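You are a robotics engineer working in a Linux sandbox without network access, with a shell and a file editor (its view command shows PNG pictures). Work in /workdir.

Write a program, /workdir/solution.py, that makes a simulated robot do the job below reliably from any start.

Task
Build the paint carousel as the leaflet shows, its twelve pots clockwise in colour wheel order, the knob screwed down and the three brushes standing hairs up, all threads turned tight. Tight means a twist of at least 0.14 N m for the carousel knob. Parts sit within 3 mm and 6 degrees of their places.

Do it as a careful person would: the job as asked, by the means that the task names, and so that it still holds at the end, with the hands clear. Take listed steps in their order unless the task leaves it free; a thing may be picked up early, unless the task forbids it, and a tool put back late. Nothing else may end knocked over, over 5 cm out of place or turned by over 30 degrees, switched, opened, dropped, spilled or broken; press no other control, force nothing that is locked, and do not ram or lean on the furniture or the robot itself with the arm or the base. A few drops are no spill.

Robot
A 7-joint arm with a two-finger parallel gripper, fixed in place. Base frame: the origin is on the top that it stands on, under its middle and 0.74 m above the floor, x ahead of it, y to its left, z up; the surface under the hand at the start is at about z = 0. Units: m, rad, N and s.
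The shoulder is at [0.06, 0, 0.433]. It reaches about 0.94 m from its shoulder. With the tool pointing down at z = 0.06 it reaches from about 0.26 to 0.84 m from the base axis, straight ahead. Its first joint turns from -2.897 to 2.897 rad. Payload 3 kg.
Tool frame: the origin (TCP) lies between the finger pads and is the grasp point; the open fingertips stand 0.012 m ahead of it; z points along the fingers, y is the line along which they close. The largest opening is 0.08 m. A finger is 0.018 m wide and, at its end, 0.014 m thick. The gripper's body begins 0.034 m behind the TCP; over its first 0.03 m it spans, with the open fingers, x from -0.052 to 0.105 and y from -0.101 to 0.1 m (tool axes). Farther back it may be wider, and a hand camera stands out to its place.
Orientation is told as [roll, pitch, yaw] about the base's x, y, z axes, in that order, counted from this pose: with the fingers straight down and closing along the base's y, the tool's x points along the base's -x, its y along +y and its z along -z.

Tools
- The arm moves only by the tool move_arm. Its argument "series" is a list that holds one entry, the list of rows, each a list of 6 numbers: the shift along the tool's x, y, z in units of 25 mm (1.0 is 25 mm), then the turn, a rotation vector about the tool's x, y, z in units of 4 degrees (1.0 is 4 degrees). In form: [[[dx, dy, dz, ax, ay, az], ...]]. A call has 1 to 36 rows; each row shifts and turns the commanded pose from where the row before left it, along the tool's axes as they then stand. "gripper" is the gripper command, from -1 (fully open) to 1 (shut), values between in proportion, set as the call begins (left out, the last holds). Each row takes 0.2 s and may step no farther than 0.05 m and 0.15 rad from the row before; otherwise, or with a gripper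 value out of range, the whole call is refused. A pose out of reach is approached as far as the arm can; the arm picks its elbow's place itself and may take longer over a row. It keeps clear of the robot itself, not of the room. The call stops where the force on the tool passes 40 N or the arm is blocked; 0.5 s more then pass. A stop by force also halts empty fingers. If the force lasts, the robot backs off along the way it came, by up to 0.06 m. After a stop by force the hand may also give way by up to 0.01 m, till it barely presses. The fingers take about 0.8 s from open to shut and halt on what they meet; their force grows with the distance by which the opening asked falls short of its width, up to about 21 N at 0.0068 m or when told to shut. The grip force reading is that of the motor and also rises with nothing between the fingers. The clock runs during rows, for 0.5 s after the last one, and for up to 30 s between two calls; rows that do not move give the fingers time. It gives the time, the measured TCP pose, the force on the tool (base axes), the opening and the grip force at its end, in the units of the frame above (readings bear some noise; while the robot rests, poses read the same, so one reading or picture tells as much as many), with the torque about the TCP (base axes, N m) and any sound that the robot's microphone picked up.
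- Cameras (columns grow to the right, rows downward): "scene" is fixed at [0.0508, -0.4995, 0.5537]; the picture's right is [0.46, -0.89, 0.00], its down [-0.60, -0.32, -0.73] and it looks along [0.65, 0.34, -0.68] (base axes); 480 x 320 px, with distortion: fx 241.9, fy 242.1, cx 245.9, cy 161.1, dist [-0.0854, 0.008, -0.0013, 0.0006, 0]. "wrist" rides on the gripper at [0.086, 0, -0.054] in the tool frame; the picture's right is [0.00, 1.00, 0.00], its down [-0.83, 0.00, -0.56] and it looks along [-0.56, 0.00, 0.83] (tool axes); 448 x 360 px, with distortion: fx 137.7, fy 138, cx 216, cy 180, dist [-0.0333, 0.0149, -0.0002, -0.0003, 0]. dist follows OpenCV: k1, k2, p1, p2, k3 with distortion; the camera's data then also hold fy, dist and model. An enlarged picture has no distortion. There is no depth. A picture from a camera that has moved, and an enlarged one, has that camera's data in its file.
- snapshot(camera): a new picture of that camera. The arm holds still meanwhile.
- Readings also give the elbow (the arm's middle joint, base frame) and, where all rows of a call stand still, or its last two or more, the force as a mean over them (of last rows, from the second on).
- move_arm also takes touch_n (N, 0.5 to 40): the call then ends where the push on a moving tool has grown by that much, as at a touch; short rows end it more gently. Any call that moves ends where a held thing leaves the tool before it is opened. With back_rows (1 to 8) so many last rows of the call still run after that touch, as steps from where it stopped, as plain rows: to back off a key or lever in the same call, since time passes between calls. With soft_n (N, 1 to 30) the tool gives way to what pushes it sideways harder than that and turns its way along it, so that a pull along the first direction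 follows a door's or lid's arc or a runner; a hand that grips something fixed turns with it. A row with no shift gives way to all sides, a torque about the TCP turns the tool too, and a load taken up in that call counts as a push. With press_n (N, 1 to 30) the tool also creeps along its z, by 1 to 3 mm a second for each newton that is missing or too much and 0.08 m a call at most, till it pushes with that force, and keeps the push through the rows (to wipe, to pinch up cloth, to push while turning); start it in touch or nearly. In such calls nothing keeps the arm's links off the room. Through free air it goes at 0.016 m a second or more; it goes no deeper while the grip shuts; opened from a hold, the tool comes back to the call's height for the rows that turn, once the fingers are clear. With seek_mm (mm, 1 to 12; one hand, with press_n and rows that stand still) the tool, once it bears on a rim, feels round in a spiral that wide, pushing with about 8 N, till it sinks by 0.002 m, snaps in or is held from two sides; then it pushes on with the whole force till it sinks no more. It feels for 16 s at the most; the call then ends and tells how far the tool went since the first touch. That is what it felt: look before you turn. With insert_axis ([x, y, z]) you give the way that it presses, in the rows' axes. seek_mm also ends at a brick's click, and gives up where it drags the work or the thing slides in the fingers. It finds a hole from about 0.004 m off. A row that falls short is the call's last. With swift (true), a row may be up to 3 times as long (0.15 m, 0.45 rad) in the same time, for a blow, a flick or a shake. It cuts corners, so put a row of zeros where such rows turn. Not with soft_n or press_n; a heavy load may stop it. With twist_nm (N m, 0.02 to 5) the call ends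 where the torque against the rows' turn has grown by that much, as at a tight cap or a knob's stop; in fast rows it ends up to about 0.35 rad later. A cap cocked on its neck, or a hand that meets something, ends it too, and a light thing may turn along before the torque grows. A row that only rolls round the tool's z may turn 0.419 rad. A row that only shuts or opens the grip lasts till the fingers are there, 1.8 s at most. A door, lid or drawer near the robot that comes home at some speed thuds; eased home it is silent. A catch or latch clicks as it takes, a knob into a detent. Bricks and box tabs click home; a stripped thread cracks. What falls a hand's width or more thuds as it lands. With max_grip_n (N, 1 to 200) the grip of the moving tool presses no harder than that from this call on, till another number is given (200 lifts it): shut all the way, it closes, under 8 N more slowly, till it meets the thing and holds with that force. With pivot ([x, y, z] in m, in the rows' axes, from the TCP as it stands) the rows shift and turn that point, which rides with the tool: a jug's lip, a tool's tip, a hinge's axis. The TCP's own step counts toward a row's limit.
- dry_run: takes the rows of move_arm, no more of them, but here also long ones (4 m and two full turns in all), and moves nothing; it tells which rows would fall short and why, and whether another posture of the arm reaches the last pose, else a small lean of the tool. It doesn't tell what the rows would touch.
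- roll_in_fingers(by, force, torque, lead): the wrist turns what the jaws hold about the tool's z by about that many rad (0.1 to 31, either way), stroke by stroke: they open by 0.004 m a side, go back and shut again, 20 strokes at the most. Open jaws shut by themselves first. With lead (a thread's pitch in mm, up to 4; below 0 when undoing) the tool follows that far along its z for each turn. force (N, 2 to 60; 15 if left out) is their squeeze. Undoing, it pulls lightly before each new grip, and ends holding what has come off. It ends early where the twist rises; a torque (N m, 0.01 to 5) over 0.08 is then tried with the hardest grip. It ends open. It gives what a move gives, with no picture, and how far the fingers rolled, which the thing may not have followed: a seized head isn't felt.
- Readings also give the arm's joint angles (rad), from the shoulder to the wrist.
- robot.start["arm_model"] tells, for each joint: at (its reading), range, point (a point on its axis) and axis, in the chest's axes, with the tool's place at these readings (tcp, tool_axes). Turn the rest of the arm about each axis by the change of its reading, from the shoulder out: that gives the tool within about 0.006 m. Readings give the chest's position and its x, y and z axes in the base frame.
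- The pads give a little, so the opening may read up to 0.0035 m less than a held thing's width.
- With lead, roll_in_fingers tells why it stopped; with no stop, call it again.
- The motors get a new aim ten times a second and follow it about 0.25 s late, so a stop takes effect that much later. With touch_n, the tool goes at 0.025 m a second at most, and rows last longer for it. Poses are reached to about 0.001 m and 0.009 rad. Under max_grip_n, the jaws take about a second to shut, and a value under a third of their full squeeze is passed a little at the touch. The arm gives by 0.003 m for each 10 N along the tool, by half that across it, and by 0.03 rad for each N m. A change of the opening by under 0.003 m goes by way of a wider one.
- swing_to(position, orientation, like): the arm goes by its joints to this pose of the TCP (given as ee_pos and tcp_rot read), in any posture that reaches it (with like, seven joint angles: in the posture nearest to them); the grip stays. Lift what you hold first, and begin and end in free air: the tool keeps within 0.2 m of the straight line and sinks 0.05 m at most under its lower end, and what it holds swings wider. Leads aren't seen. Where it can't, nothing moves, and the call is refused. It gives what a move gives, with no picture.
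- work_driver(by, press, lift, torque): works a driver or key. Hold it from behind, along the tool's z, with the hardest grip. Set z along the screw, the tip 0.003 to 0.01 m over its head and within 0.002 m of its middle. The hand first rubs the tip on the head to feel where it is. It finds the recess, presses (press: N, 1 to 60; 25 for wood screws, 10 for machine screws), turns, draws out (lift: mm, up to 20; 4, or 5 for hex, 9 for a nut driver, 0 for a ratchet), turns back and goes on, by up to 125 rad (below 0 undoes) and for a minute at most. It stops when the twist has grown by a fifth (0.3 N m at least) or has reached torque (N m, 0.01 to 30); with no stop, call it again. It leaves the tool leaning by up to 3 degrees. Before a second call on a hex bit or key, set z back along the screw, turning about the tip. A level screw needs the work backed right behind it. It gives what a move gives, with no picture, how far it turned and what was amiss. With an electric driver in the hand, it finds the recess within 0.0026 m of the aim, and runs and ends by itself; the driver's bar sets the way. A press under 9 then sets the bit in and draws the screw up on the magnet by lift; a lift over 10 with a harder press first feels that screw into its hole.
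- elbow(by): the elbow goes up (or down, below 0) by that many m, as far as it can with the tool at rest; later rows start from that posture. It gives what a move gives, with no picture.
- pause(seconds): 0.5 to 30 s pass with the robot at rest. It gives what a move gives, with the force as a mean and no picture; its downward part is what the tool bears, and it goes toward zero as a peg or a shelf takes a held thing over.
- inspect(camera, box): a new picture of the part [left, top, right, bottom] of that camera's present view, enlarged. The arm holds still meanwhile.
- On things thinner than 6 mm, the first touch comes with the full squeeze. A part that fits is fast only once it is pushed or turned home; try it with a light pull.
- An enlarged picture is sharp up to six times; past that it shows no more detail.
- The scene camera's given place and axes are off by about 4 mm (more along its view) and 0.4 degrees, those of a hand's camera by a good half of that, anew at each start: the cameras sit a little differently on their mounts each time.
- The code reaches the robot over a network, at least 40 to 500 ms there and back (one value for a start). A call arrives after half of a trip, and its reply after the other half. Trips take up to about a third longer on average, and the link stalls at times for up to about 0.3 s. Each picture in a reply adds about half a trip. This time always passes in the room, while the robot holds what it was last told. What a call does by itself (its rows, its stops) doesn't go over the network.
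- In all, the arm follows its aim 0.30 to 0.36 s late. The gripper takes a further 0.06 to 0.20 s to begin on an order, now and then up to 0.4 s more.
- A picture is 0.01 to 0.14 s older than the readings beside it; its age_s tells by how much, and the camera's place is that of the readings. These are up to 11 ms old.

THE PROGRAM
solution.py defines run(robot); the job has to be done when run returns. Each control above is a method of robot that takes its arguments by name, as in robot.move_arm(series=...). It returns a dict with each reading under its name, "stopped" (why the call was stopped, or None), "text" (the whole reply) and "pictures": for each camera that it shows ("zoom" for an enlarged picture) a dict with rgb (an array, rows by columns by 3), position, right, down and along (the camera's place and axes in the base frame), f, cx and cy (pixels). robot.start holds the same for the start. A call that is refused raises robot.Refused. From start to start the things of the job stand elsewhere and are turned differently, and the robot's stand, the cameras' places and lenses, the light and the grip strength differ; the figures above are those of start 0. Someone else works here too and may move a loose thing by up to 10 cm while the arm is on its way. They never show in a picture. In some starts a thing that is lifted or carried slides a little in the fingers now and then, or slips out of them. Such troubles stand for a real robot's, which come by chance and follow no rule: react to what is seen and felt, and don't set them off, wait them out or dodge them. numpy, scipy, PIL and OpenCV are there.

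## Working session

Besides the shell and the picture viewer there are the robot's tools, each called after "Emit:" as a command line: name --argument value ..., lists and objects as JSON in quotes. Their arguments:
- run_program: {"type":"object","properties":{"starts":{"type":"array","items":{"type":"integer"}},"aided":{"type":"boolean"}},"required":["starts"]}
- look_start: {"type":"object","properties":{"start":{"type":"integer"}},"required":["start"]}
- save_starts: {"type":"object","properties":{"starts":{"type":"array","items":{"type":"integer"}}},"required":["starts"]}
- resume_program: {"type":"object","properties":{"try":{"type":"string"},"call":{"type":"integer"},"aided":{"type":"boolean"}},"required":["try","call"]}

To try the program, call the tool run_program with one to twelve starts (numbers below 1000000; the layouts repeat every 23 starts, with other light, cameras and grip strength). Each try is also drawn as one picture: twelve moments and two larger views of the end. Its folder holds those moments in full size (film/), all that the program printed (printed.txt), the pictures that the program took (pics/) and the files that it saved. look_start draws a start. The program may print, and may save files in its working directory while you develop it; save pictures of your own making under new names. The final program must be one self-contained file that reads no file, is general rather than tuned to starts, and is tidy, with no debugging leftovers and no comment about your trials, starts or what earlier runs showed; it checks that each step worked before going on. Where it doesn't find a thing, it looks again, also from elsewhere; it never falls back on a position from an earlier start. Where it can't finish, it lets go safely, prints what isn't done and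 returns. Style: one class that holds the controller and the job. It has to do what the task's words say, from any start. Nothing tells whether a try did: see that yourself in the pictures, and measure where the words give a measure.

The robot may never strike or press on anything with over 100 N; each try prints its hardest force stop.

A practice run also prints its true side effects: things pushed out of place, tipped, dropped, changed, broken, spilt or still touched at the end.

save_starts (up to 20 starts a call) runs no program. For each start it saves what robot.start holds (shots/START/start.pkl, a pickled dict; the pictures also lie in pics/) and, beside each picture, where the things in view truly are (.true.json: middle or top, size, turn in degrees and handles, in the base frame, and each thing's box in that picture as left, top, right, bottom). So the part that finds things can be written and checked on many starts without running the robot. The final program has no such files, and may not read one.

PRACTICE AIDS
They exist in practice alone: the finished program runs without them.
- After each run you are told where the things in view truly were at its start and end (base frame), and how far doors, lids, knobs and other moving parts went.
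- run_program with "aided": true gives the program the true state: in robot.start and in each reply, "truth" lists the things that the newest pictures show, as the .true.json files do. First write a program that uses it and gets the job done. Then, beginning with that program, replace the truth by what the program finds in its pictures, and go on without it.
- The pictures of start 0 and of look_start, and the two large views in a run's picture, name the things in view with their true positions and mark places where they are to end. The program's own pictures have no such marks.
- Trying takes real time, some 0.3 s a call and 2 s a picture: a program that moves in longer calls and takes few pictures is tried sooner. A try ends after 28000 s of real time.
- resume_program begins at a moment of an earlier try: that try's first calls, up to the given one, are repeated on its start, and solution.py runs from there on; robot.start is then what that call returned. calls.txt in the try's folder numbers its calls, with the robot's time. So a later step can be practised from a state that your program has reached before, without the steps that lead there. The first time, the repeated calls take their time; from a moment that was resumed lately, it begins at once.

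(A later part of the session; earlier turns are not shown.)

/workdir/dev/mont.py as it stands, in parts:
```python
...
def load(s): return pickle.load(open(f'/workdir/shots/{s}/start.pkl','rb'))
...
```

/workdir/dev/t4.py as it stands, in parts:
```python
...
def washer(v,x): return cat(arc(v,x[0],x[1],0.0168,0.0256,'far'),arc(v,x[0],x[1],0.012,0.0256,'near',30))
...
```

Emit:
run_program --starts '[12,13,14,15,16,17,18,19,20,21,22]'

```text
start 12: the program ran to its end; ended at 27 s after 33 calls; force stops 0; side effects: none; picture: runs/011_start12/film.png
truly, at the start (base frame, m): carousel foot middle [0.512, 0.004, 0.074], turned 22.0 degrees; bronze washer middle [0.457, 0.195, 0.014], turned -115.0 degrees; pot turntable middle [0.626, 0.352, 0.024], turned -103.0 degrees; red paint pot middle [0.495, -0.385, 0.023], turned 119.0 degrees; coral paint pot middle [0.153, -0.366, 0.023], turned -116.0 degrees; amber paint pot middle [0.322, -0.072, 0.023], turned 96.0 degrees; yellow paint pot middle [0.268, -0.243, 0.023], turned -170.0 degrees; lime paint pot middle [0.435, -0.176, 0.023], turned -91.0 degrees; green paint pot middle [0.145, -0.252, 0.023], turned -57.0 degrees; teal paint pot middle [0.343, -0.507, 0.023], turned 111.0 degrees; blue paint pot middle [0.301, 0.051, 0.023], turned -166.0 degrees; indigo paint pot middle [0.308, -0.158, 0.023], turned -25.0 degrees; violet paint pot middle [0.005, -0.178, 0.023], turned -145.0 degrees; magenta paint pot middle [0.395, -0.382, 0.023], turned -56.0 degrees; spacer sleeve middle [0.364, -0.125, 0.01], turned 129.0 degrees; brush block middle [0.256, -0.103, 0.02], turned -133.0 degrees
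truly, at the end (base frame, m): carousel foot middle [0.512, 0.004, 0.074], turned 22.0 degrees; bronze washer middle [0.457, 0.195, 0.014], turned -115.0 degrees; pot turntable middle [0.626, 0.352, 0.024], turned -103.0 degrees; red paint pot middle [0.495, -0.385, 0.023], turned 119.0 degrees; coral paint pot middle [0.153, -0.366, 0.023], turned -116.0 degrees; amber paint pot middle [0.322, -0.072, 0.023], turned 96.0 degrees; yellow paint pot middle [0.268, -0.243, 0.023], turned -170.0 degrees; lime paint pot middle [0.435, -0.176, 0.023], turned -91.0 degrees; green paint pot middle [0.145, -0.252, 0.023], turned -57.0 degrees; teal paint pot middle [0.343, -0.507, 0.023], turned 111.0 degrees; blue paint pot middle [0.301, 0.051, 0.023], turned -166.0 degrees; indigo paint pot middle [0.308, -0.158, 0.023], turned -25.0 degrees; violet paint pot middle [0.005, -0.178, 0.023], turned -145.0 degrees; magenta paint pot middle [0.395, -0.382, 0.023], turned -56.0 degrees; spacer sleeve middle [0.364, -0.125, 0.01], turned 129.0 degrees; brush block middle [0.256, -0.103, 0.02], turned -133.0 degrees

start 13: the program ran to its end; ended at 17 s after 22 calls; force stops 0; side effects: none; picture: runs/011_start13/film.png
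truly, at the start (base frame, m): carousel foot middle [0.268, 0.306, 0.074], turned 1.0 degrees; pot turntable middle [-0.02, 0.348, 0.024], turned 0.0 degrees; red paint pot middle [0.486, 0.327, 0.023], turned 114.0 degrees; coral paint pot middle [0.679, 0.211, 0.023], turned -122.0 degrees; orange paint pot middle [0.764, 0.211, 0.023], turned -18.0 degrees; amber paint pot middle [0.532, 0.259, 0.023], turned 45.0 degrees; yellow paint pot middle [0.444, 0.268, 0.023], turned 174.0 degrees; lime paint pot middle [0.264, 0.437, 0.023], turned 42.0 degrees; green paint pot middle [0.409, 0.333, 0.023], turned -171.0 degrees; teal paint pot middle [0.68, 0.548, 0.023], turned -142.0 degrees; blue paint pot middle [0.388, 0.445, 0.023], turned 169.0 degrees; indigo paint pot middle [0.726, 0.337, 0.023], turned 3.0 degrees; violet paint pot middle [0.539, 0.566, 0.023], turned 159.0 degrees; magenta paint pot middle [0.459, 0.408, 0.023], turned 11.0 degrees; brush block middle [0.339, 0.154, 0.02], turned 168.0 degrees; stencil brush middle [0.572, 0.469, 0.08], turned -20.0 degrees
truly, at the end (base frame, m): carousel foot middle [0.268, 0.306, 0.074], turned 1.0 degrees; bronze washer middle [0.17, 0.158, 0.014], turned -19.0 degrees; pot turntable middle [-0.02, 0.348, 0.024], turned 0.0 degrees; red paint pot middle [0.486, 0.327, 0.023], turned 114.0 degrees; coral paint pot middle [0.679, 0.211, 0.023], turned -122.0 degrees; orange paint pot middle [0.764, 0.211, 0.023], turned -18.0 degrees; amber paint pot middle [0.532, 0.259, 0.023], turned 45.0 degrees; yellow paint pot middle [0.444, 0.268, 0.023], turned 174.0 degrees; lime paint pot middle [0.264, 0.437, 0.023], turned 42.0 degrees; green paint pot middle [0.409, 0.333, 0.023], turned -171.0 degrees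; teal paint pot middle [0.68, 0.548, 0.023], turned -142.0 degrees; blue paint pot middle [0.388, 0.445, 0.023], turned 169.0 degrees; indigo paint pot middle [0.726, 0.337, 0.023], turned 3.0 degrees; violet paint pot middle [0.539, 0.566, 0.023], turned 159.0 degrees; magenta paint pot middle [0.459, 0.408, 0.023], turned 11.0 degrees; spacer sleeve middle [0.154, 0.351, 0.01], turned 104.0 degrees

start 14: the program ran to its end; ended at 26 s after 23 calls; force stops 0; side effects: none; picture: runs/011_start14/film.png
truly, at the start (base frame, m): carousel foot middle [0.543, 0.051, 0.074], turned -135.0 degrees; bronze washer middle [0.487, 0.239, 0.014], turned -125.0 degrees; pot turntable middle [0.782, 0.327, 0.024], turned -136.0 degrees; red paint pot middle [0.542, -0.332, 0.023], turned -27.0 degrees; coral paint pot middle [0.235, -0.371, 0.023], turned -90.0 degrees; orange paint pot middle [0.39, 0.248, 0.023], turned -112.0 degrees; amber paint pot middle [0.306, 0.148, 0.023], turned 114.0 degrees; yellow paint pot middle [0.245, -0.173, 0.023], turned 151.0 degrees; lime paint pot middle [0.315, -0.116, 0.023], turned -135.0 degrees; green paint pot middle [0.131, -0.311, 0.023], turned -14.0 degrees; teal paint pot middle [0.345, -0.191, 0.023], turned -73.0 degrees; blue paint pot middle [0.422, -0.014, 0.023], turned 94.0 degrees; indigo paint pot middle [0.418, -0.165, 0.023], turned -3.0 degrees; violet paint pot middle [0.209, -0.293, 0.023], turned 95.0 degrees; magenta paint pot middle [0.454, -0.093, 0.023], turned 100.0 degrees; spacer sleeve middle [0.653, 0.089, 0.01], turned -57.0 degrees
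truly, at the end (base frame, m): carousel foot middle [0.543, 0.051, 0.074], turned -135.0 degrees; bronze washer middle [0.487, 0.239, 0.014], turned -125.0 degrees; pot turntable middle [0.782, 0.327, 0.024], turned -136.0 degrees; red paint pot middle [0.542, -0.332, 0.023], turned -27.0 degrees; coral paint pot middle [0.235, -0.371, 0.023], turned -90.0 degrees; orange paint pot middle [0.39, 0.248, 0.023], turned -112.0 degrees; amber paint pot middle [0.306, 0.148, 0.023], turned 114.0 degrees; yellow paint pot middle [0.245, -0.173, 0.023], turned 151.0 degrees; lime paint pot middle [0.315, -0.116, 0.023], turned -135.0 degrees; green paint pot middle [0.131, -0.311, 0.023], turned -14.0 degrees; teal paint pot middle [0.345, -0.191, 0.023], turned -73.0 degrees; blue paint pot middle [0.422, -0.014, 0.023], turned 94.0 degrees; indigo paint pot middle [0.418, -0.165, 0.023], turned -3.0 degrees; violet paint pot middle [0.209, -0.293, 0.023], turned 95.0 degrees; magenta paint pot middle [0.454, -0.093, 0.023], turned 100.0 degrees; spacer sleeve middle [0.653, 0.089, 0.01], turned -57.0 degrees

start 15: the program ran to its end; ended at 20 s after 22 calls; force stops 0; side effects: none; picture: runs/011_start15/film.png
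truly, at the start (base frame, m): carousel foot middle [0.35, 0.389, 0.074], turned 13.0 degrees; bronze washer middle [0.165, 0.524, 0.014], turned -71.0 degrees; pot turntable middle [0.246, 0.754, 0.024], turned -52.0 degrees; red paint pot middle [0.336, 0.123, 0.023], turned -6.0 degrees; coral paint pot middle [0.546, 0.074, 0.023], turned 176.0 degrees; orange paint pot middle [0.186, -0.08, 0.023], turned 148.0 degrees; amber paint pot middle [0.282, 0.052, 0.023], turned 172.0 degrees; yellow paint pot middle [0.62, 0.056, 0.023], turned 45.0 degrees; lime paint pot middle [0.335, -0.026, 0.023], turned 124.0 degrees; green paint pot middle [0.279, 0.153, 0.023], turned 31.0 degrees; teal paint pot middle [0.198, 0.113, 0.023], turned 31.0 degrees; blue paint pot middle [0.194, 0.241, 0.023], turned -172.0 degrees; indigo paint pot middle [0.267, -0.078, 0.023], turned 20.0 degrees; violet paint pot middle [0.253, 0.244, 0.023], turned 6.0 degrees; magenta paint pot middle [0.455, 0.234, 0.023], turned -85.0 degrees; spacer sleeve middle [0.355, 0.246, 0.01], turned 167.0 degrees
truly, at the end (base frame, m): carousel foot middle [0.35, 0.389, 0.074], turned 13.0 degrees; bronze washer middle [0.165, 0.524, 0.014], turned -71.0 degrees; pot turntable middle [0.246, 0.754, 0.024], turned -52.0 degrees; red paint pot middle [0.336, 0.123, 0.023], turned -6.0 degrees; coral paint pot middle [0.546, 0.074, 0.023], turned 176.0 degrees; orange paint pot middle [0.186, -0.08, 0.023], turned 148.0 degrees; amber paint pot middle [0.282, 0.052, 0.023], turned 172.0 degrees; yellow paint pot middle [0.62, 0.056, 0.023], turned 45.0 degrees; lime paint pot middle [0.335, -0.026, 0.023], turned 124.0 degrees; green paint pot middle [0.279, 0.153, 0.023], turned 31.0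 degrees; teal paint pot middle [0.198, 0.113, 0.023], turned 31.0 degrees; blue paint pot middle [0.194, 0.241, 0.023], turned -172.0 degrees; indigo paint pot middle [0.267, -0.078, 0.023], turned 20.0 degrees; violet paint pot middle [0.253, 0.244, 0.023], turned 6.0 degrees; magenta paint pot middle [0.455, 0.234, 0.023], turned -85.0 degrees; spacer sleeve middle [0.355, 0.246, 0.01], turned 167.0 degrees

start 16: the program ran to its end; ended at 25 s after 23 calls; force stops 0; side effects: none; picture: runs/011_start16/film.png
truly, at the start (base frame, m): carousel foot middle [0.328, 0.474, 0.074], turned 7.0 degrees; bronze washer middle [0.196, 0.499, 0.014], turned -97.0 degrees; pot turntable middle [0.259, 0.781, 0.024], turned 14.0 degrees; red paint pot middle [0.551, 0.131, 0.023], turned 151.0 degrees; coral paint pot middle [0.479, -0.037, 0.023], turned -179.0 degrees; orange paint pot middle [0.294, 0.283, 0.023], turned 159.0 degrees; amber paint pot middle [0.422, -0.058, 0.023], turned 61.0 degrees; yellow paint pot middle [0.489, 0.049, 0.023], turned -47.0 degrees; lime paint pot middle [0.201, 0.392, 0.023], turned 114.0 degrees; green paint pot middle [0.475, 0.19, 0.023], turned -179.0 degrees; teal paint pot middle [0.222, 0.018, 0.023], turned -124.0 degrees; blue paint pot middle [0.312, 0.202, 0.023], turned -44.0 degrees; indigo paint pot middle [0.267, 0.09, 0.023], turned -112.0 degrees; violet paint pot middle [0.185, 0.291, 0.023], turned -36.0 degrees; magenta paint pot middle [0.209, 0.222, 0.023], turned -19.0 degrees; spacer sleeve middle [0.072, 0.41, 0.01], turned 82.0 degrees
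truly, at the end (base frame, m): carousel foot middle [0.328, 0.474, 0.074], turned 7.0 degrees; bronze washer middle [0.196, 0.499, 0.014], turned -97.0 degrees; pot turntable middle [0.259, 0.781, 0.024], turned 14.0 degrees; red paint pot middle [0.551, 0.131, 0.023], turned 151.0 degrees; coral paint pot middle [0.479, -0.037, 0.023], turned -179.0 degrees; orange paint pot middle [0.294, 0.283, 0.023], turned 159.0 degrees; amber paint pot middle [0.422, -0.058, 0.023], turned 61.0 degrees; yellow paint pot middle [0.489, 0.049, 0.023], turned -47.0 degrees; lime paint pot middle [0.201, 0.392, 0.023], turned 114.0 degrees; green paint pot middle [0.475, 0.19, 0.023], turned -179.0 degrees; teal paint pot middle [0.222, 0.018, 0.023], turned -124.0 degrees; blue paint pot middle [0.312, 0.202, 0.023], turned -44.0 degrees; indigo paint pot middle [0.267, 0.09, 0.023], turned -112.0 degrees; violet paint pot middle [0.185, 0.291, 0.023], turned -36.0 degrees; magenta paint pot middle [0.209, 0.222, 0.023], turned -19.0 degrees; spacer sleeve middle [0.072, 0.41, 0.01], turned 82.0 degrees

start 17: the program ran to its end; ended at 21 s after 24 calls; force stops 0; side effects: none; picture: runs/011_start17/film.png
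truly, at the start (base frame, m): carousel foot middle [0.281, 0.405, 0.074], turned 174.0 degrees; bronze washer middle [0.295, 0.546, 0.014], turned -103.0 degrees; pot turntable middle [0.275, 0.794, 0.024], turned 101.0 degrees; red paint pot middle [0.333, -0.08, 0.023], turned 54.0 degrees; coral paint pot middle [0.32, 0.096, 0.023], turned 91.0 degrees; orange paint pot middle [0.052, 0.478, 0.023], turned -122.0 degrees; amber paint pot middle [0.545, 0.193, 0.023], turned -56.0 degrees; yellow paint pot middle [0.45, -0.006, 0.023], turned 138.0 degrees; lime paint pot middle [0.281, 0.026, 0.023], turned -96.0 degrees; green paint pot middle [0.411, 0.556, 0.023], turned -9.0 degrees; teal paint pot middle [0.453, 0.335, 0.023], turned -81.0 degrees; blue paint pot middle [0.123, 0.402, 0.023], turned 166.0 degrees; indigo paint pot middle [0.361, 0.169, 0.023], turned -64.0 degrees; violet paint pot middle [0.341, -0.003, 0.023], turned 89.0 degrees; magenta paint pot middle [0.25, 0.107, 0.023], turned 37.0 degrees; spacer sleeve middle [0.36, 0.236, 0.01], turned -115.0 degrees
truly, at the end (base frame, m): carousel foot middle [0.281, 0.405, 0.074], turned 174.0 degrees; bronze washer middle [0.295, 0.546, 0.014], turned -103.0 degrees; pot turntable middle [0.275, 0.794, 0.024], turned 101.0 degrees; red paint pot middle [0.333, -0.08, 0.023], turned 54.0 degrees; coral paint pot middle [0.32, 0.096, 0.023], turned 91.0 degrees; orange paint pot middle [0.052, 0.478, 0.023], turned -122.0 degrees; amber paint pot middle [0.545, 0.193, 0.023], turned -56.0 degrees; yellow paint pot middle [0.45, -0.006, 0.023], turned 138.0 degrees; lime paint pot middle [0.281, 0.026, 0.023], turned -96.0 degrees; green paint pot middle [0.411, 0.556, 0.023], turned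 -9.0 degrees; teal paint pot middle [0.453, 0.335, 0.023], turned -81.0 degrees; blue paint pot middle [0.123, 0.402, 0.023], turned 166.0 degrees; indigo paint pot middle [0.361, 0.169, 0.023], turned -64.0 degrees; violet paint pot middle [0.341, -0.003, 0.023], turned 89.0 degrees; magenta paint pot middle [0.25, 0.107, 0.023], turned 37.0 degrees; spacer sleeve middle [0.36, 0.236, 0.01], turned -115.0 degrees

start 18: the program ran to its end; ended at 17 s after 24 calls; force stops 0; side effects: none; picture: runs/011_start18/film.png
truly, at the start (base frame, m): carousel foot middle [0.451, 0.058, 0.074], turned 94.0 degrees; bronze washer middle [0.499, 0.26, 0.014], turned -152.0 degrees; pot turntable middle [0.693, 0.398, 0.024], turned 120.0 degrees; red paint pot middle [0.239, -0.165, 0.023], turned -58.0 degrees; coral paint pot middle [0.295, -0.313, 0.023], turned -106.0 degrees; orange paint pot middle [0.24, -0.261, 0.023], turned 44.0 degrees; amber paint pot middle [0.313, -0.384, 0.023], turned -40.0 degrees; yellow paint pot middle [0.142, -0.232, 0.023], turned 102.0 degrees; lime paint pot middle [0.52, -0.317, 0.023], turned -177.0 degrees; green paint pot middle [0.466, -0.384, 0.023], turned 145.0 degrees; teal paint pot middle [0.368, -0.115, 0.023], turned -59.0 degrees; blue paint pot middle [0.459, -0.131, 0.023], turned -130.0 degrees; indigo paint pot middle [0.139, -0.33, 0.023], turned 30.0 degrees; magenta paint pot middle [0.306, -0.197, 0.023], turned 146.0 degrees; spacer sleeve middle [0.66, 0.137, 0.01], turned 79.0 degrees; brush block middle [0.289, -0.016, 0.02], turned -173.0 degrees
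truly, at the end (base frame, m): carousel foot middle [0.451, 0.058, 0.074], turned 94.0 degrees; bronze washer middle [0.499, 0.26, 0.014], turned -152.0 degrees; pot turntable middle [0.693, 0.398, 0.024], turned 120.0 degrees; red paint pot middle [0.239, -0.165, 0.023], turned -58.0 degrees; coral paint pot middle [0.295, -0.313, 0.023], turned -106.0 degrees; orange paint pot middle [0.24, -0.261, 0.023], turned 44.0 degrees; amber paint pot middle [0.313, -0.384, 0.023], turned -40.0 degrees; yellow paint pot middle [0.142, -0.232, 0.023], turned 102.0 degrees; lime paint pot middle [0.52, -0.317, 0.023], turned -177.0 degrees; green paint pot middle [0.466, -0.384, 0.023], turned 145.0 degrees; teal paint pot middle [0.368, -0.115, 0.023], turned -59.0 degrees; blue paint pot middle [0.459, -0.131, 0.023], turned -130.0 degrees; indigo paint pot middle [0.139, -0.33, 0.023], turned 30.0 degrees; magenta paint pot middle [0.306, -0.197, 0.023], turned 146.0 degrees; spacer sleeve middle [0.66, 0.137, 0.01], turned 79.0 degrees; brush block middle [0.289, -0.016, 0.02], turned -173.0 degrees

start 19: the program ran to its end; ended at 26 s after 24 calls; force stops 0; side effects: none; picture: runs/011_start19/film.png
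truly, at the start (base frame, m): carousel foot middle [0.299, 0.347, 0.074], turned 96.0 degrees; bronze washer middle [0.12, 0.246, 0.014], turned -9.0 degrees; pot turntable middle [-0.111, 0.349, 0.024], turned -95.0 degrees; red paint pot middle [0.661, 0.541, 0.023], turned -24.0 degrees; coral paint pot middle [0.714, 0.201, 0.023], turned 89.0 degrees; orange paint pot middle [0.287, 0.215, 0.023], turned 133.0 degrees; amber paint pot middle [0.427, 0.333, 0.023], turned -41.0 degrees; yellow paint pot middle [0.772, 0.158, 0.023], turned 9.0 degrees; lime paint pot middle [0.451, 0.204, 0.023], turned -106.0 degrees; green paint pot middle [0.174, 0.381, 0.023], turned 87.0 degrees; teal paint pot middle [0.595, 0.185, 0.023], turned 10.0 degrees; blue paint pot middle [0.539, 0.263, 0.023], turned -158.0 degrees; indigo paint pot middle [0.418, 0.442, 0.023], turned -111.0 degrees; violet paint pot middle [0.755, 0.496, 0.023], turned -9.0 degrees; magenta paint pot middle [0.746, 0.298, 0.023], turned -75.0 degrees; spacer sleeve middle [0.394, 0.103, 0.01], turned -79.0 degrees
truly, at the end (base frame, m): carousel foot middle [0.299, 0.347, 0.074], turned 96.0 degrees; bronze washer middle [0.12, 0.246, 0.014], turned -9.0 degrees; pot turntable middle [-0.111, 0.349, 0.024], turned -95.0 degrees; red paint pot middle [0.661, 0.541, 0.023], turned -24.0 degrees; coral paint pot middle [0.714, 0.201, 0.023], turned 89.0 degrees; orange paint pot middle [0.287, 0.215, 0.023], turned 133.0 degrees; amber paint pot middle [0.427, 0.333, 0.023], turned -41.0 degrees; yellow paint pot middle [0.772, 0.158, 0.023], turned 9.0 degrees; lime paint pot middle [0.451, 0.204, 0.023], turned -106.0 degrees; green paint pot middle [0.174, 0.381, 0.023], turned 87.0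 degrees; teal paint pot middle [0.595, 0.185, 0.023], turned 10.0 degrees; blue paint pot middle [0.539, 0.263, 0.023], turned -158.0 degrees; indigo paint pot middle [0.418, 0.442, 0.023], turned -111.0 degrees; violet paint pot middle [0.755, 0.496, 0.023], turned -9.0 degrees; magenta paint pot middle [0.746, 0.298, 0.023], turned -75.0 degrees; spacer sleeve middle [0.394, 0.103, 0.01], turned -79.0 degrees

start 20: the program ran to its end; ended at 22 s after 23 calls; force stops 0; side effects: none; picture: runs/011_start20/film.png
truly, at the start (base frame, m): carousel foot middle [0.278, 0.377, 0.074], turned 8.0 degrees; bronze washer middle [0.173, 0.166, 0.014], turned -5.0 degrees; pot turntable middle [-0.095, 0.326, 0.024], turned -91.0 degrees; red paint pot middle [0.678, 0.418, 0.023], turned 176.0 degrees; coral paint pot middle [0.401, 0.335, 0.023], turned 146.0 degrees; orange paint pot middle [0.476, 0.184, 0.023], turned -172.0 degrees; amber paint pot middle [0.516, 0.349, 0.023], turned 92.0 degrees; yellow paint pot middle [0.673, 0.332, 0.023], turned 46.0 degrees; lime paint pot middle [0.385, 0.18, 0.023], turned 79.0 degrees; green paint pot middle [0.734, 0.372, 0.023], turned 82.0 degrees; teal paint pot middle [0.808, 0.276, 0.023], turned 175.0 degrees; blue paint pot middle [0.317, 0.208, 0.023], turned 178.0 degrees; indigo paint pot middle [0.644, 0.139, 0.023], turned 71.0 degrees; violet paint pot middle [0.421, 0.249, 0.023], turned -108.0 degrees; magenta paint pot middle [0.598, 0.538, 0.023], turned -133.0 degrees; spacer sleeve middle [0.342, 0.26, 0.01], turned 165.0 degrees
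truly, at the end (base frame, m): carousel foot middle [0.278, 0.377, 0.074], turned 8.0 degrees; bronze washer middle [0.173, 0.166, 0.014], turned -5.0 degrees; pot turntable middle [-0.095, 0.326, 0.024], turned -91.0 degrees; red paint pot middle [0.678, 0.418, 0.023], turned 176.0 degrees; coral paint pot middle [0.401, 0.335, 0.023], turned 146.0 degrees; orange paint pot middle [0.476, 0.184, 0.023], turned -172.0 degrees; amber paint pot middle [0.516, 0.349, 0.023], turned 92.0 degrees; yellow paint pot middle [0.673, 0.332, 0.023], turned 46.0 degrees; lime paint pot middle [0.385, 0.18, 0.023], turned 79.0 degrees; green paint pot middle [0.734, 0.372, 0.023], turned 82.0 degrees; teal paint pot middle [0.808, 0.276, 0.023], turned 175.0 degrees; blue paint pot middle [0.317, 0.208, 0.023], turned 178.0 degrees; indigo paint pot middle [0.644, 0.139, 0.023], turned 71.0 degrees; violet paint pot middle [0.421, 0.249, 0.023], turned -108.0 degrees; magenta paint pot middle [0.598, 0.538, 0.023], turned -133.0 degrees; spacer sleeve middle [0.342, 0.26, 0.01], turned 165.0 degrees

start 21: the program ran to its end; ended at 25 s after 24 calls; force stops 0; side effects: none; picture: runs/011_start21/film.png
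truly, at the start (base frame, m): carousel foot middle [0.6, 0.09, 0.074], turned -67.0 degrees; bronze washer middle [0.474, 0.289, 0.014], turned -153.0 degrees; pot turntable middle [0.666, 0.396, 0.024], turned 38.0 degrees; red paint pot middle [0.197, -0.155, 0.023], turned -56.0 degrees; coral paint pot middle [0.41, -0.113, 0.023], turned -71.0 degrees; orange paint pot middle [0.114, -0.222, 0.023], turned -66.0 degrees; amber paint pot middle [0.507, -0.025, 0.023], turned -120.0 degrees; yellow paint pot middle [0.335, 0.024, 0.023], turned 127.0 degrees; lime paint pot middle [0.277, -0.193, 0.023], turned -137.0 degrees; green paint pot middle [0.422, -0.353, 0.023], turned -118.0 degrees; teal paint pot middle [0.441, 0.026, 0.023], turned 11.0 degrees; blue paint pot middle [0.466, 0.175, 0.023], turned 12.0 degrees; indigo paint pot middle [0.299, -0.116, 0.023], turned -26.0 degrees; violet paint pot middle [0.424, 0.232, 0.023], turned 165.0 degrees; magenta paint pot middle [0.132, -0.309, 0.023], turned -70.0 degrees; spacer sleeve middle [0.288, 0.084, 0.01], turned -21.0 degrees
truly, at the end (base frame, m): carousel foot middle [0.6, 0.09, 0.074], turned -67.0 degrees; bronze washer middle [0.474, 0.289, 0.014], turned -153.0 degrees; pot turntable middle [0.666, 0.396, 0.024], turned 38.0 degrees; red paint pot middle [0.197, -0.155, 0.023], turned -56.0 degrees; coral paint pot middle [0.41, -0.113, 0.023], turned -71.0 degrees; orange paint pot middle [0.114, -0.222, 0.023], turned -66.0 degrees; amber paint pot middle [0.507, -0.025, 0.023], turned -120.0 degrees; yellow paint pot middle [0.335, 0.024, 0.023], turned 127.0 degrees; lime paint pot middle [0.277, -0.193, 0.023], turned -137.0 degrees; green paint pot middle [0.422, -0.353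, 0.023], turned -118.0 degrees; teal paint pot middle [0.441, 0.026, 0.023], turned 11.0 degrees; blue paint pot middle [0.466, 0.175, 0.023], turned 12.0 degrees; indigo paint pot middle [0.299, -0.116, 0.023], turned -26.0 degrees; violet paint pot middle [0.424, 0.232, 0.023], turned 165.0 degrees; magenta paint pot middle [0.132, -0.309, 0.023], turned -70.0 degrees; spacer sleeve middle [0.288, 0.084, 0.01], turned -21.0 degrees

start 22: the program ran to its end; ended at 23 s after 28 calls; force stops 0; side effects: none; picture: runs/011_start22/film.png
truly, at the start (base frame, m): carousel foot middle [0.393, 0.293, 0.074], turned 4.0 degrees; bronze washer middle [0.324, 0.493, 0.014], turned -125.0 degrees; pot turntable middle [0.314, 0.676, 0.024], turned -93.0 degrees; red paint pot middle [0.187, 0.132, 0.023], turned -147.0 degrees; orange paint pot middle [0.163, 0.3, 0.023], turned 54.0 degrees; amber paint pot middle [0.262, -0.027, 0.023], turned -13.0 degrees; yellow paint pot middle [0.5, -0.102, 0.023], turned -44.0 degrees; lime paint pot middle [0.233, 0.343, 0.023], turned 150.0 degrees; green paint pot middle [0.507, -0.011, 0.023], turned 39.0 degrees; teal paint pot middle [0.435, -0.078, 0.023], turned -158.0 degrees; blue paint pot middle [0.343, 0.145, 0.023], turned -106.0 degrees; indigo paint pot middle [0.265, 0.083, 0.023], turned 100.0 degrees; violet paint pot middle [0.267, 0.229, 0.023], turned 2.0 degrees; magenta paint pot middle [0.431, -0.162, 0.023], turned -151.0 degrees; spacer sleeve middle [0.23, 0.284, 0.01], turned -71.0 degrees; brush block middle [0.056, 0.354, 0.02], turned 71.0 degrees
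truly, at the end (base frame, m): carousel foot middle [0.393, 0.293, 0.074], turned 4.0 degrees; bronze washer middle [0.324, 0.493, 0.014], turned -125.0 degrees; pot turntable middle [0.314, 0.676, 0.024], turned -93.0 degrees; red paint pot middle [0.187, 0.132, 0.023], turned -147.0 degrees; orange paint pot middle [0.163, 0.3, 0.023], turned 54.0 degrees; amber paint pot middle [0.262, -0.027, 0.023], turned -13.0 degrees; yellow paint pot middle [0.5, -0.102, 0.023], turned -44.0 degrees; lime paint pot middle [0.233, 0.343, 0.023], turned 150.0 degrees; green paint pot middle [0.507, -0.011, 0.023], turned 39.0 degrees; teal paint pot middle [0.435, -0.078, 0.023], turned -158.0 degrees; blue paint pot middle [0.343, 0.145, 0.023], turned -106.0 degrees; indigo paint pot middle [0.265, 0.083, 0.023], turned 100.0 degrees; violet paint pot middle [0.267, 0.229, 0.023], turned 2.0 degrees; magenta paint pot middle [0.431, -0.162, 0.023], turned -151.0 degrees; spacer sleeve middle [0.23, 0.284, 0.01], turned -71.0 degrees; brush block middle [0.056, 0.354, 0.02], turned 71.0 degrees
```

```bash
cd /workdir
cd dev; cat > data.py <<'E'
import pickle,glob,json,numpy as np
def survey(s): return pickle.load(open(glob.glob(f'/workdir/runs/01[01]_start{s}/survey.pkl')[0],'rb'))
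def truth(s):
    T={}
    for k in range(s%23,70,23):
        for f in glob.glob(f'/workdir/shots/{k}/pics/*.true.json'):
            for t in json.load(open(f))['things']: T[t['name'].replace(' paint pot','')]=np.array(t['centre'])
    return T
POTS='red coral orange amber yellow lime green teal blue indigo violet magenta'.split()
E
cat > t8.py <<'E'
from data import *
import cv2
from scipy.spatial.transform import Rotation as Rot
import matplotlib
E
python3 -c "import matplotlib" ; cat > t8.py <<'E'
from data import *
import cv2
np.set_printoptions(precision=2,suppress=True,linewidth=170)
C={n:[] for n in POTS+['bronze washer','pot turntable','spacer sleeve','carousel foot']}
cams=set()
for s in range(23):
    S=survey(s);T=truth(s)
    st=pickle.load(open(f'../shots/{s}/start.pkl','rb')); w=st['pictures']['wrist']; cams.add((tuple(np.round(w['position']-st['ee_pos'],2)),tuple(np.round(w['along'],1)),w['f']))
    tabs=[]
    for az,ps in S:
        for p in ps[1:]:
            a=p['rgb'].astype(float)+1; g=(a[...,1]>1.08*a[...,0])&(a[...,1]>1.0*a[...,2])
            if g.mean()<0.15: continue
            tab=np.median(a[g],0); tabs.append(tab)
            M=np.array([p['right'],p['down'],p['along']])
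            for n in C:
                if n not in T: continue
                z={'bronze washer':0.017,'pot turntable':0.013,'spacer sleeve':0.02,'carousel foot':0.015}.get(n,0.046); r={'bronze washer':0.015,'pot turntable':0.06,'spacer sleeve':0.006,'carousel foot':0.04}.get(n,0.009)
                t=np.linspace(0,6.28,20); P=np.c_[T[n][0]+r*np.cos(t),T[n][1]+r*np.sin(t),0*t+z]; q=(P-p['position'])@M.T; uv=(q[:,:2]/q[:,2:]*p['f']+[p['cx'],p['cy']]).round().astype(int)
                if q[:,2].min()>0 and uv.min()>3 and uv[:,0].max()<444 and uv[:,1].max()<330: C[n].append(np.r_[np.median(a[uv[:,1],uv[:,0]],0)/tab*[85,112,90],s])
    tabs=np.array(tabs); print(s,np.median(tabs,0),'G',tabs[:,1].min(),tabs[:,1].max(),'r/g',(tabs[:,0]/tabs[:,1]).min().round(2),(tabs[:,0]/tabs[:,1]).max().round(2),'b/g',(tabs[:,2]/tabs[:,1]).min().round(2),(tabs[:,2]/tabs[:,1]).max().round(2))
print(cams)
for n,c in C.items():
    c=np.array(c); h=cv2.cvtColor(c[None,:,:3].astype('float32'),cv2.COLOR_RGB2HSV)[0]; h[:,0]=(h[:,0]+15)%360-15
    print(n,len(c),np.median(c[:,:3],0),'H',np.percentile(h[:,0],[0,3,50,97,100]),'S',np.percentile(h[:,1],[0,3,50]),'V',np.percentile(h[:,2],[3,50,97]))
E
python3 t8.py
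```

```text
0 [ 76. 101.  93.] G 84.0 130.0 r/g 0.73 0.78 b/g 0.9 0.93
1 [123.5 139.  111.5] G 122.0 161.0 r/g 0.88 0.9 b/g 0.77 0.81
2 [118.  138.5 113.5] G 83.0 166.0 r/g 0.81 0.86 b/g 0.72 0.85
3 [104.5 126.  106. ] G 96.0 140.0 r/g 0.82 0.85 b/g 0.82 0.86
4 [ 80.  101.5  88. ] G 84.0 107.0 r/g 0.77 0.8 b/g 0.83 0.88
5 [ 93. 112.  96.] G 73.0 141.0 r/g 0.73 0.85 b/g 0.78 0.87
6 [ 94.5 104.   81. ] G 87.0 112.0 r/g 0.89 0.92 b/g 0.75 0.79
7 [ 87. 105.  87.] G 85.0 128.0 r/g 0.81 0.84 b/g 0.8 0.84
8 [ 92.5 112.5  97.5] G 80.0 133.0 r/g 0.79 0.83 b/g 0.83 0.88
9 [ 88.5 112.5 100.5] G 63.0 149.0 r/g 0.71 0.81 b/g 0.79 0.91
10 [82. 99. 83.] G 79.0 121.0 r/g 0.8 0.84 b/g 0.81 0.86
11 [104.5 115.   94. ] G 94.0 127.0 r/g 0.9 0.91 b/g 0.8 0.82
12 [ 92. 109.  90.] G 93.0 132.0 r/g 0.82 0.86 b/g 0.78 0.85
13 [135.  152.5 126.5] G 88.0 171.0 r/g 0.83 0.9 b/g 0.75 0.84
14 [ 82.5 102.   81.5] G 88.0 110.0 r/g 0.78 0.83 b/g 0.77 0.82
15 [100. 119. 100.] G 101.0 133.0 r/g 0.82 0.84 b/g 0.81 0.84
16 [ 93.5 112.5  94. ] G 84.0 121.0 r/g 0.82 0.84 b/g 0.76 0.86
17 [ 91.5 108.   93. ] G 91.0 123.0 r/g 0.82 0.86 b/g 0.84 0.88
18 [107.  131.5 118.5] G 103.0 144.0 r/g 0.79 0.83 b/g 0.88 0.92
19 [102.  121.  106.5] G 78.0 150.0 r/g 0.79 0.85 b/g 0.82 0.9
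20 [ 91.  107.5  84. ] G 68.0 135.0 r/g 0.79 0.87 b/g 0.65 0.83
21 [ 96.5 114.5  97. ] G 105.0 132.0 r/g 0.82 0.86 b/g 0.83 0.86
22 [78. 98. 87.] G 70.0 114.0 r/g 0.77 0.82 b/g 0.86 0.91
{((np.float64(-0.08), np.float64(-0.0), np.float64(0.06)), (np.float64(0.6), np.float64(0.0), np.float64(-0.8)), 137.7), ((np.float64(-0.09), np.float64(0.0), np.float64(0.05)), (np.float64(0.6), np.float64(0.0), np.float64(-0.8)), 137.7), ((np.float64(-0.08), np.float64(0.0), np.float64(0.05)), (np.float64(0.6), np.float64(0.0), np.float64(-0.8)), 137.7)}
red 59 [174.15  36.99  35.05] H [-2.22 -1.58  0.98  4.54  5.41] S [0.54 0.64 0.81] V [140.38 174.15 203.01]
coral 69 [199.39  91.06  55.59] H [12.7  13.08 15.11 18.23 18.81] S [0.5  0.56 0.74] V [158.4  199.39 253.32]
orange 67 [198.85 125.77  37.64] H [29.92 30.19 32.7  38.53 39.38] S [0.54 0.59 0.81] V [155.32 198.85 240.31]
amber 66 [189.41 157.27  25.39] H [45.12 45.25 47.91 53.45 58.69] S [0.63 0.68 0.87] V [155.16 189.41 238.61]
yellow 76 [200.18 203.31  36.81] H [56.24 56.92 61.4  75.74 77.23] S [0.52 0.54 0.83] V [170.61 204.38 262.54]
lime 85 [132.22 190.5   29.86] H [78.44 79.16 81.43 84.8  85.6 ] S [0.69 0.74 0.84] V [166.81 190.5  209.75]
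green 71 [ 25.6  127.49  55.66] H [130.73 132.78 136.99 140.61 142.18] S [0.57 0.61 0.8 ] V [103.38 127.49 156.22]
teal 73 [ 31.57 150.54 143.91] H [173.41 174.07 176.69 180.82 182.26] S [0.59 0.65 0.79] V [126.4  151.03 185.74]
blue 79 [ 31.17  96.   186.95] H [211.93 212.2  215.5  218.48 219.81] S [0.67 0.7  0.83] V [148.26 186.95 221.05]
indigo 76 [37.87 41.68 95.16] H [207.74 229.15 235.29 243.29 243.8 ] S [0.35 0.4  0.6 ] V [ 79.92  95.16 119.08]
violet 69 [105.64  52.4  158.52] H [257.61 264.44 269.67 272.74 273.22] S [0.48 0.5  0.67] V [134.63 158.52 183.15]
magenta 63 [182.08  46.58 124.09] H [318.28 321.85 325.57 328.48 328.58] S [0.52 0.58 0.74] V [159.03 182.08 236.68]
bronze washer 62 [164.48 127.52  34.97] H [39.61 40.76 42.68 48.58 78.69] S [0.09 0.35 0.79] V [117.14 164.48 217.65]
pot turntable 39 [156.07 142.74  95.9 ] H [40.58 41.79 46.96 52.   52.49] S [0.35 0.35 0.39] V [108.22 156.07 170.55]
spacer sleeve 86 [28.17 34.29 30.53] H [ 40.6   61.73 138.13 189.23 212.22] S [0.08 0.1  0.18] V [18.52 34.29 65.76]
carousel foot 58 [38.45 42.66 41.82] H [ 89.52  93.23 171.58 205.27 210.78] S [0.06 0.07 0.13] V [31.47 43.26 68.68]Traceback (most recent call last):
  File "<string>", line 1, in <module>
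    import matplotlib
ModuleNotFoundError: No module named 'matplotlib'
```

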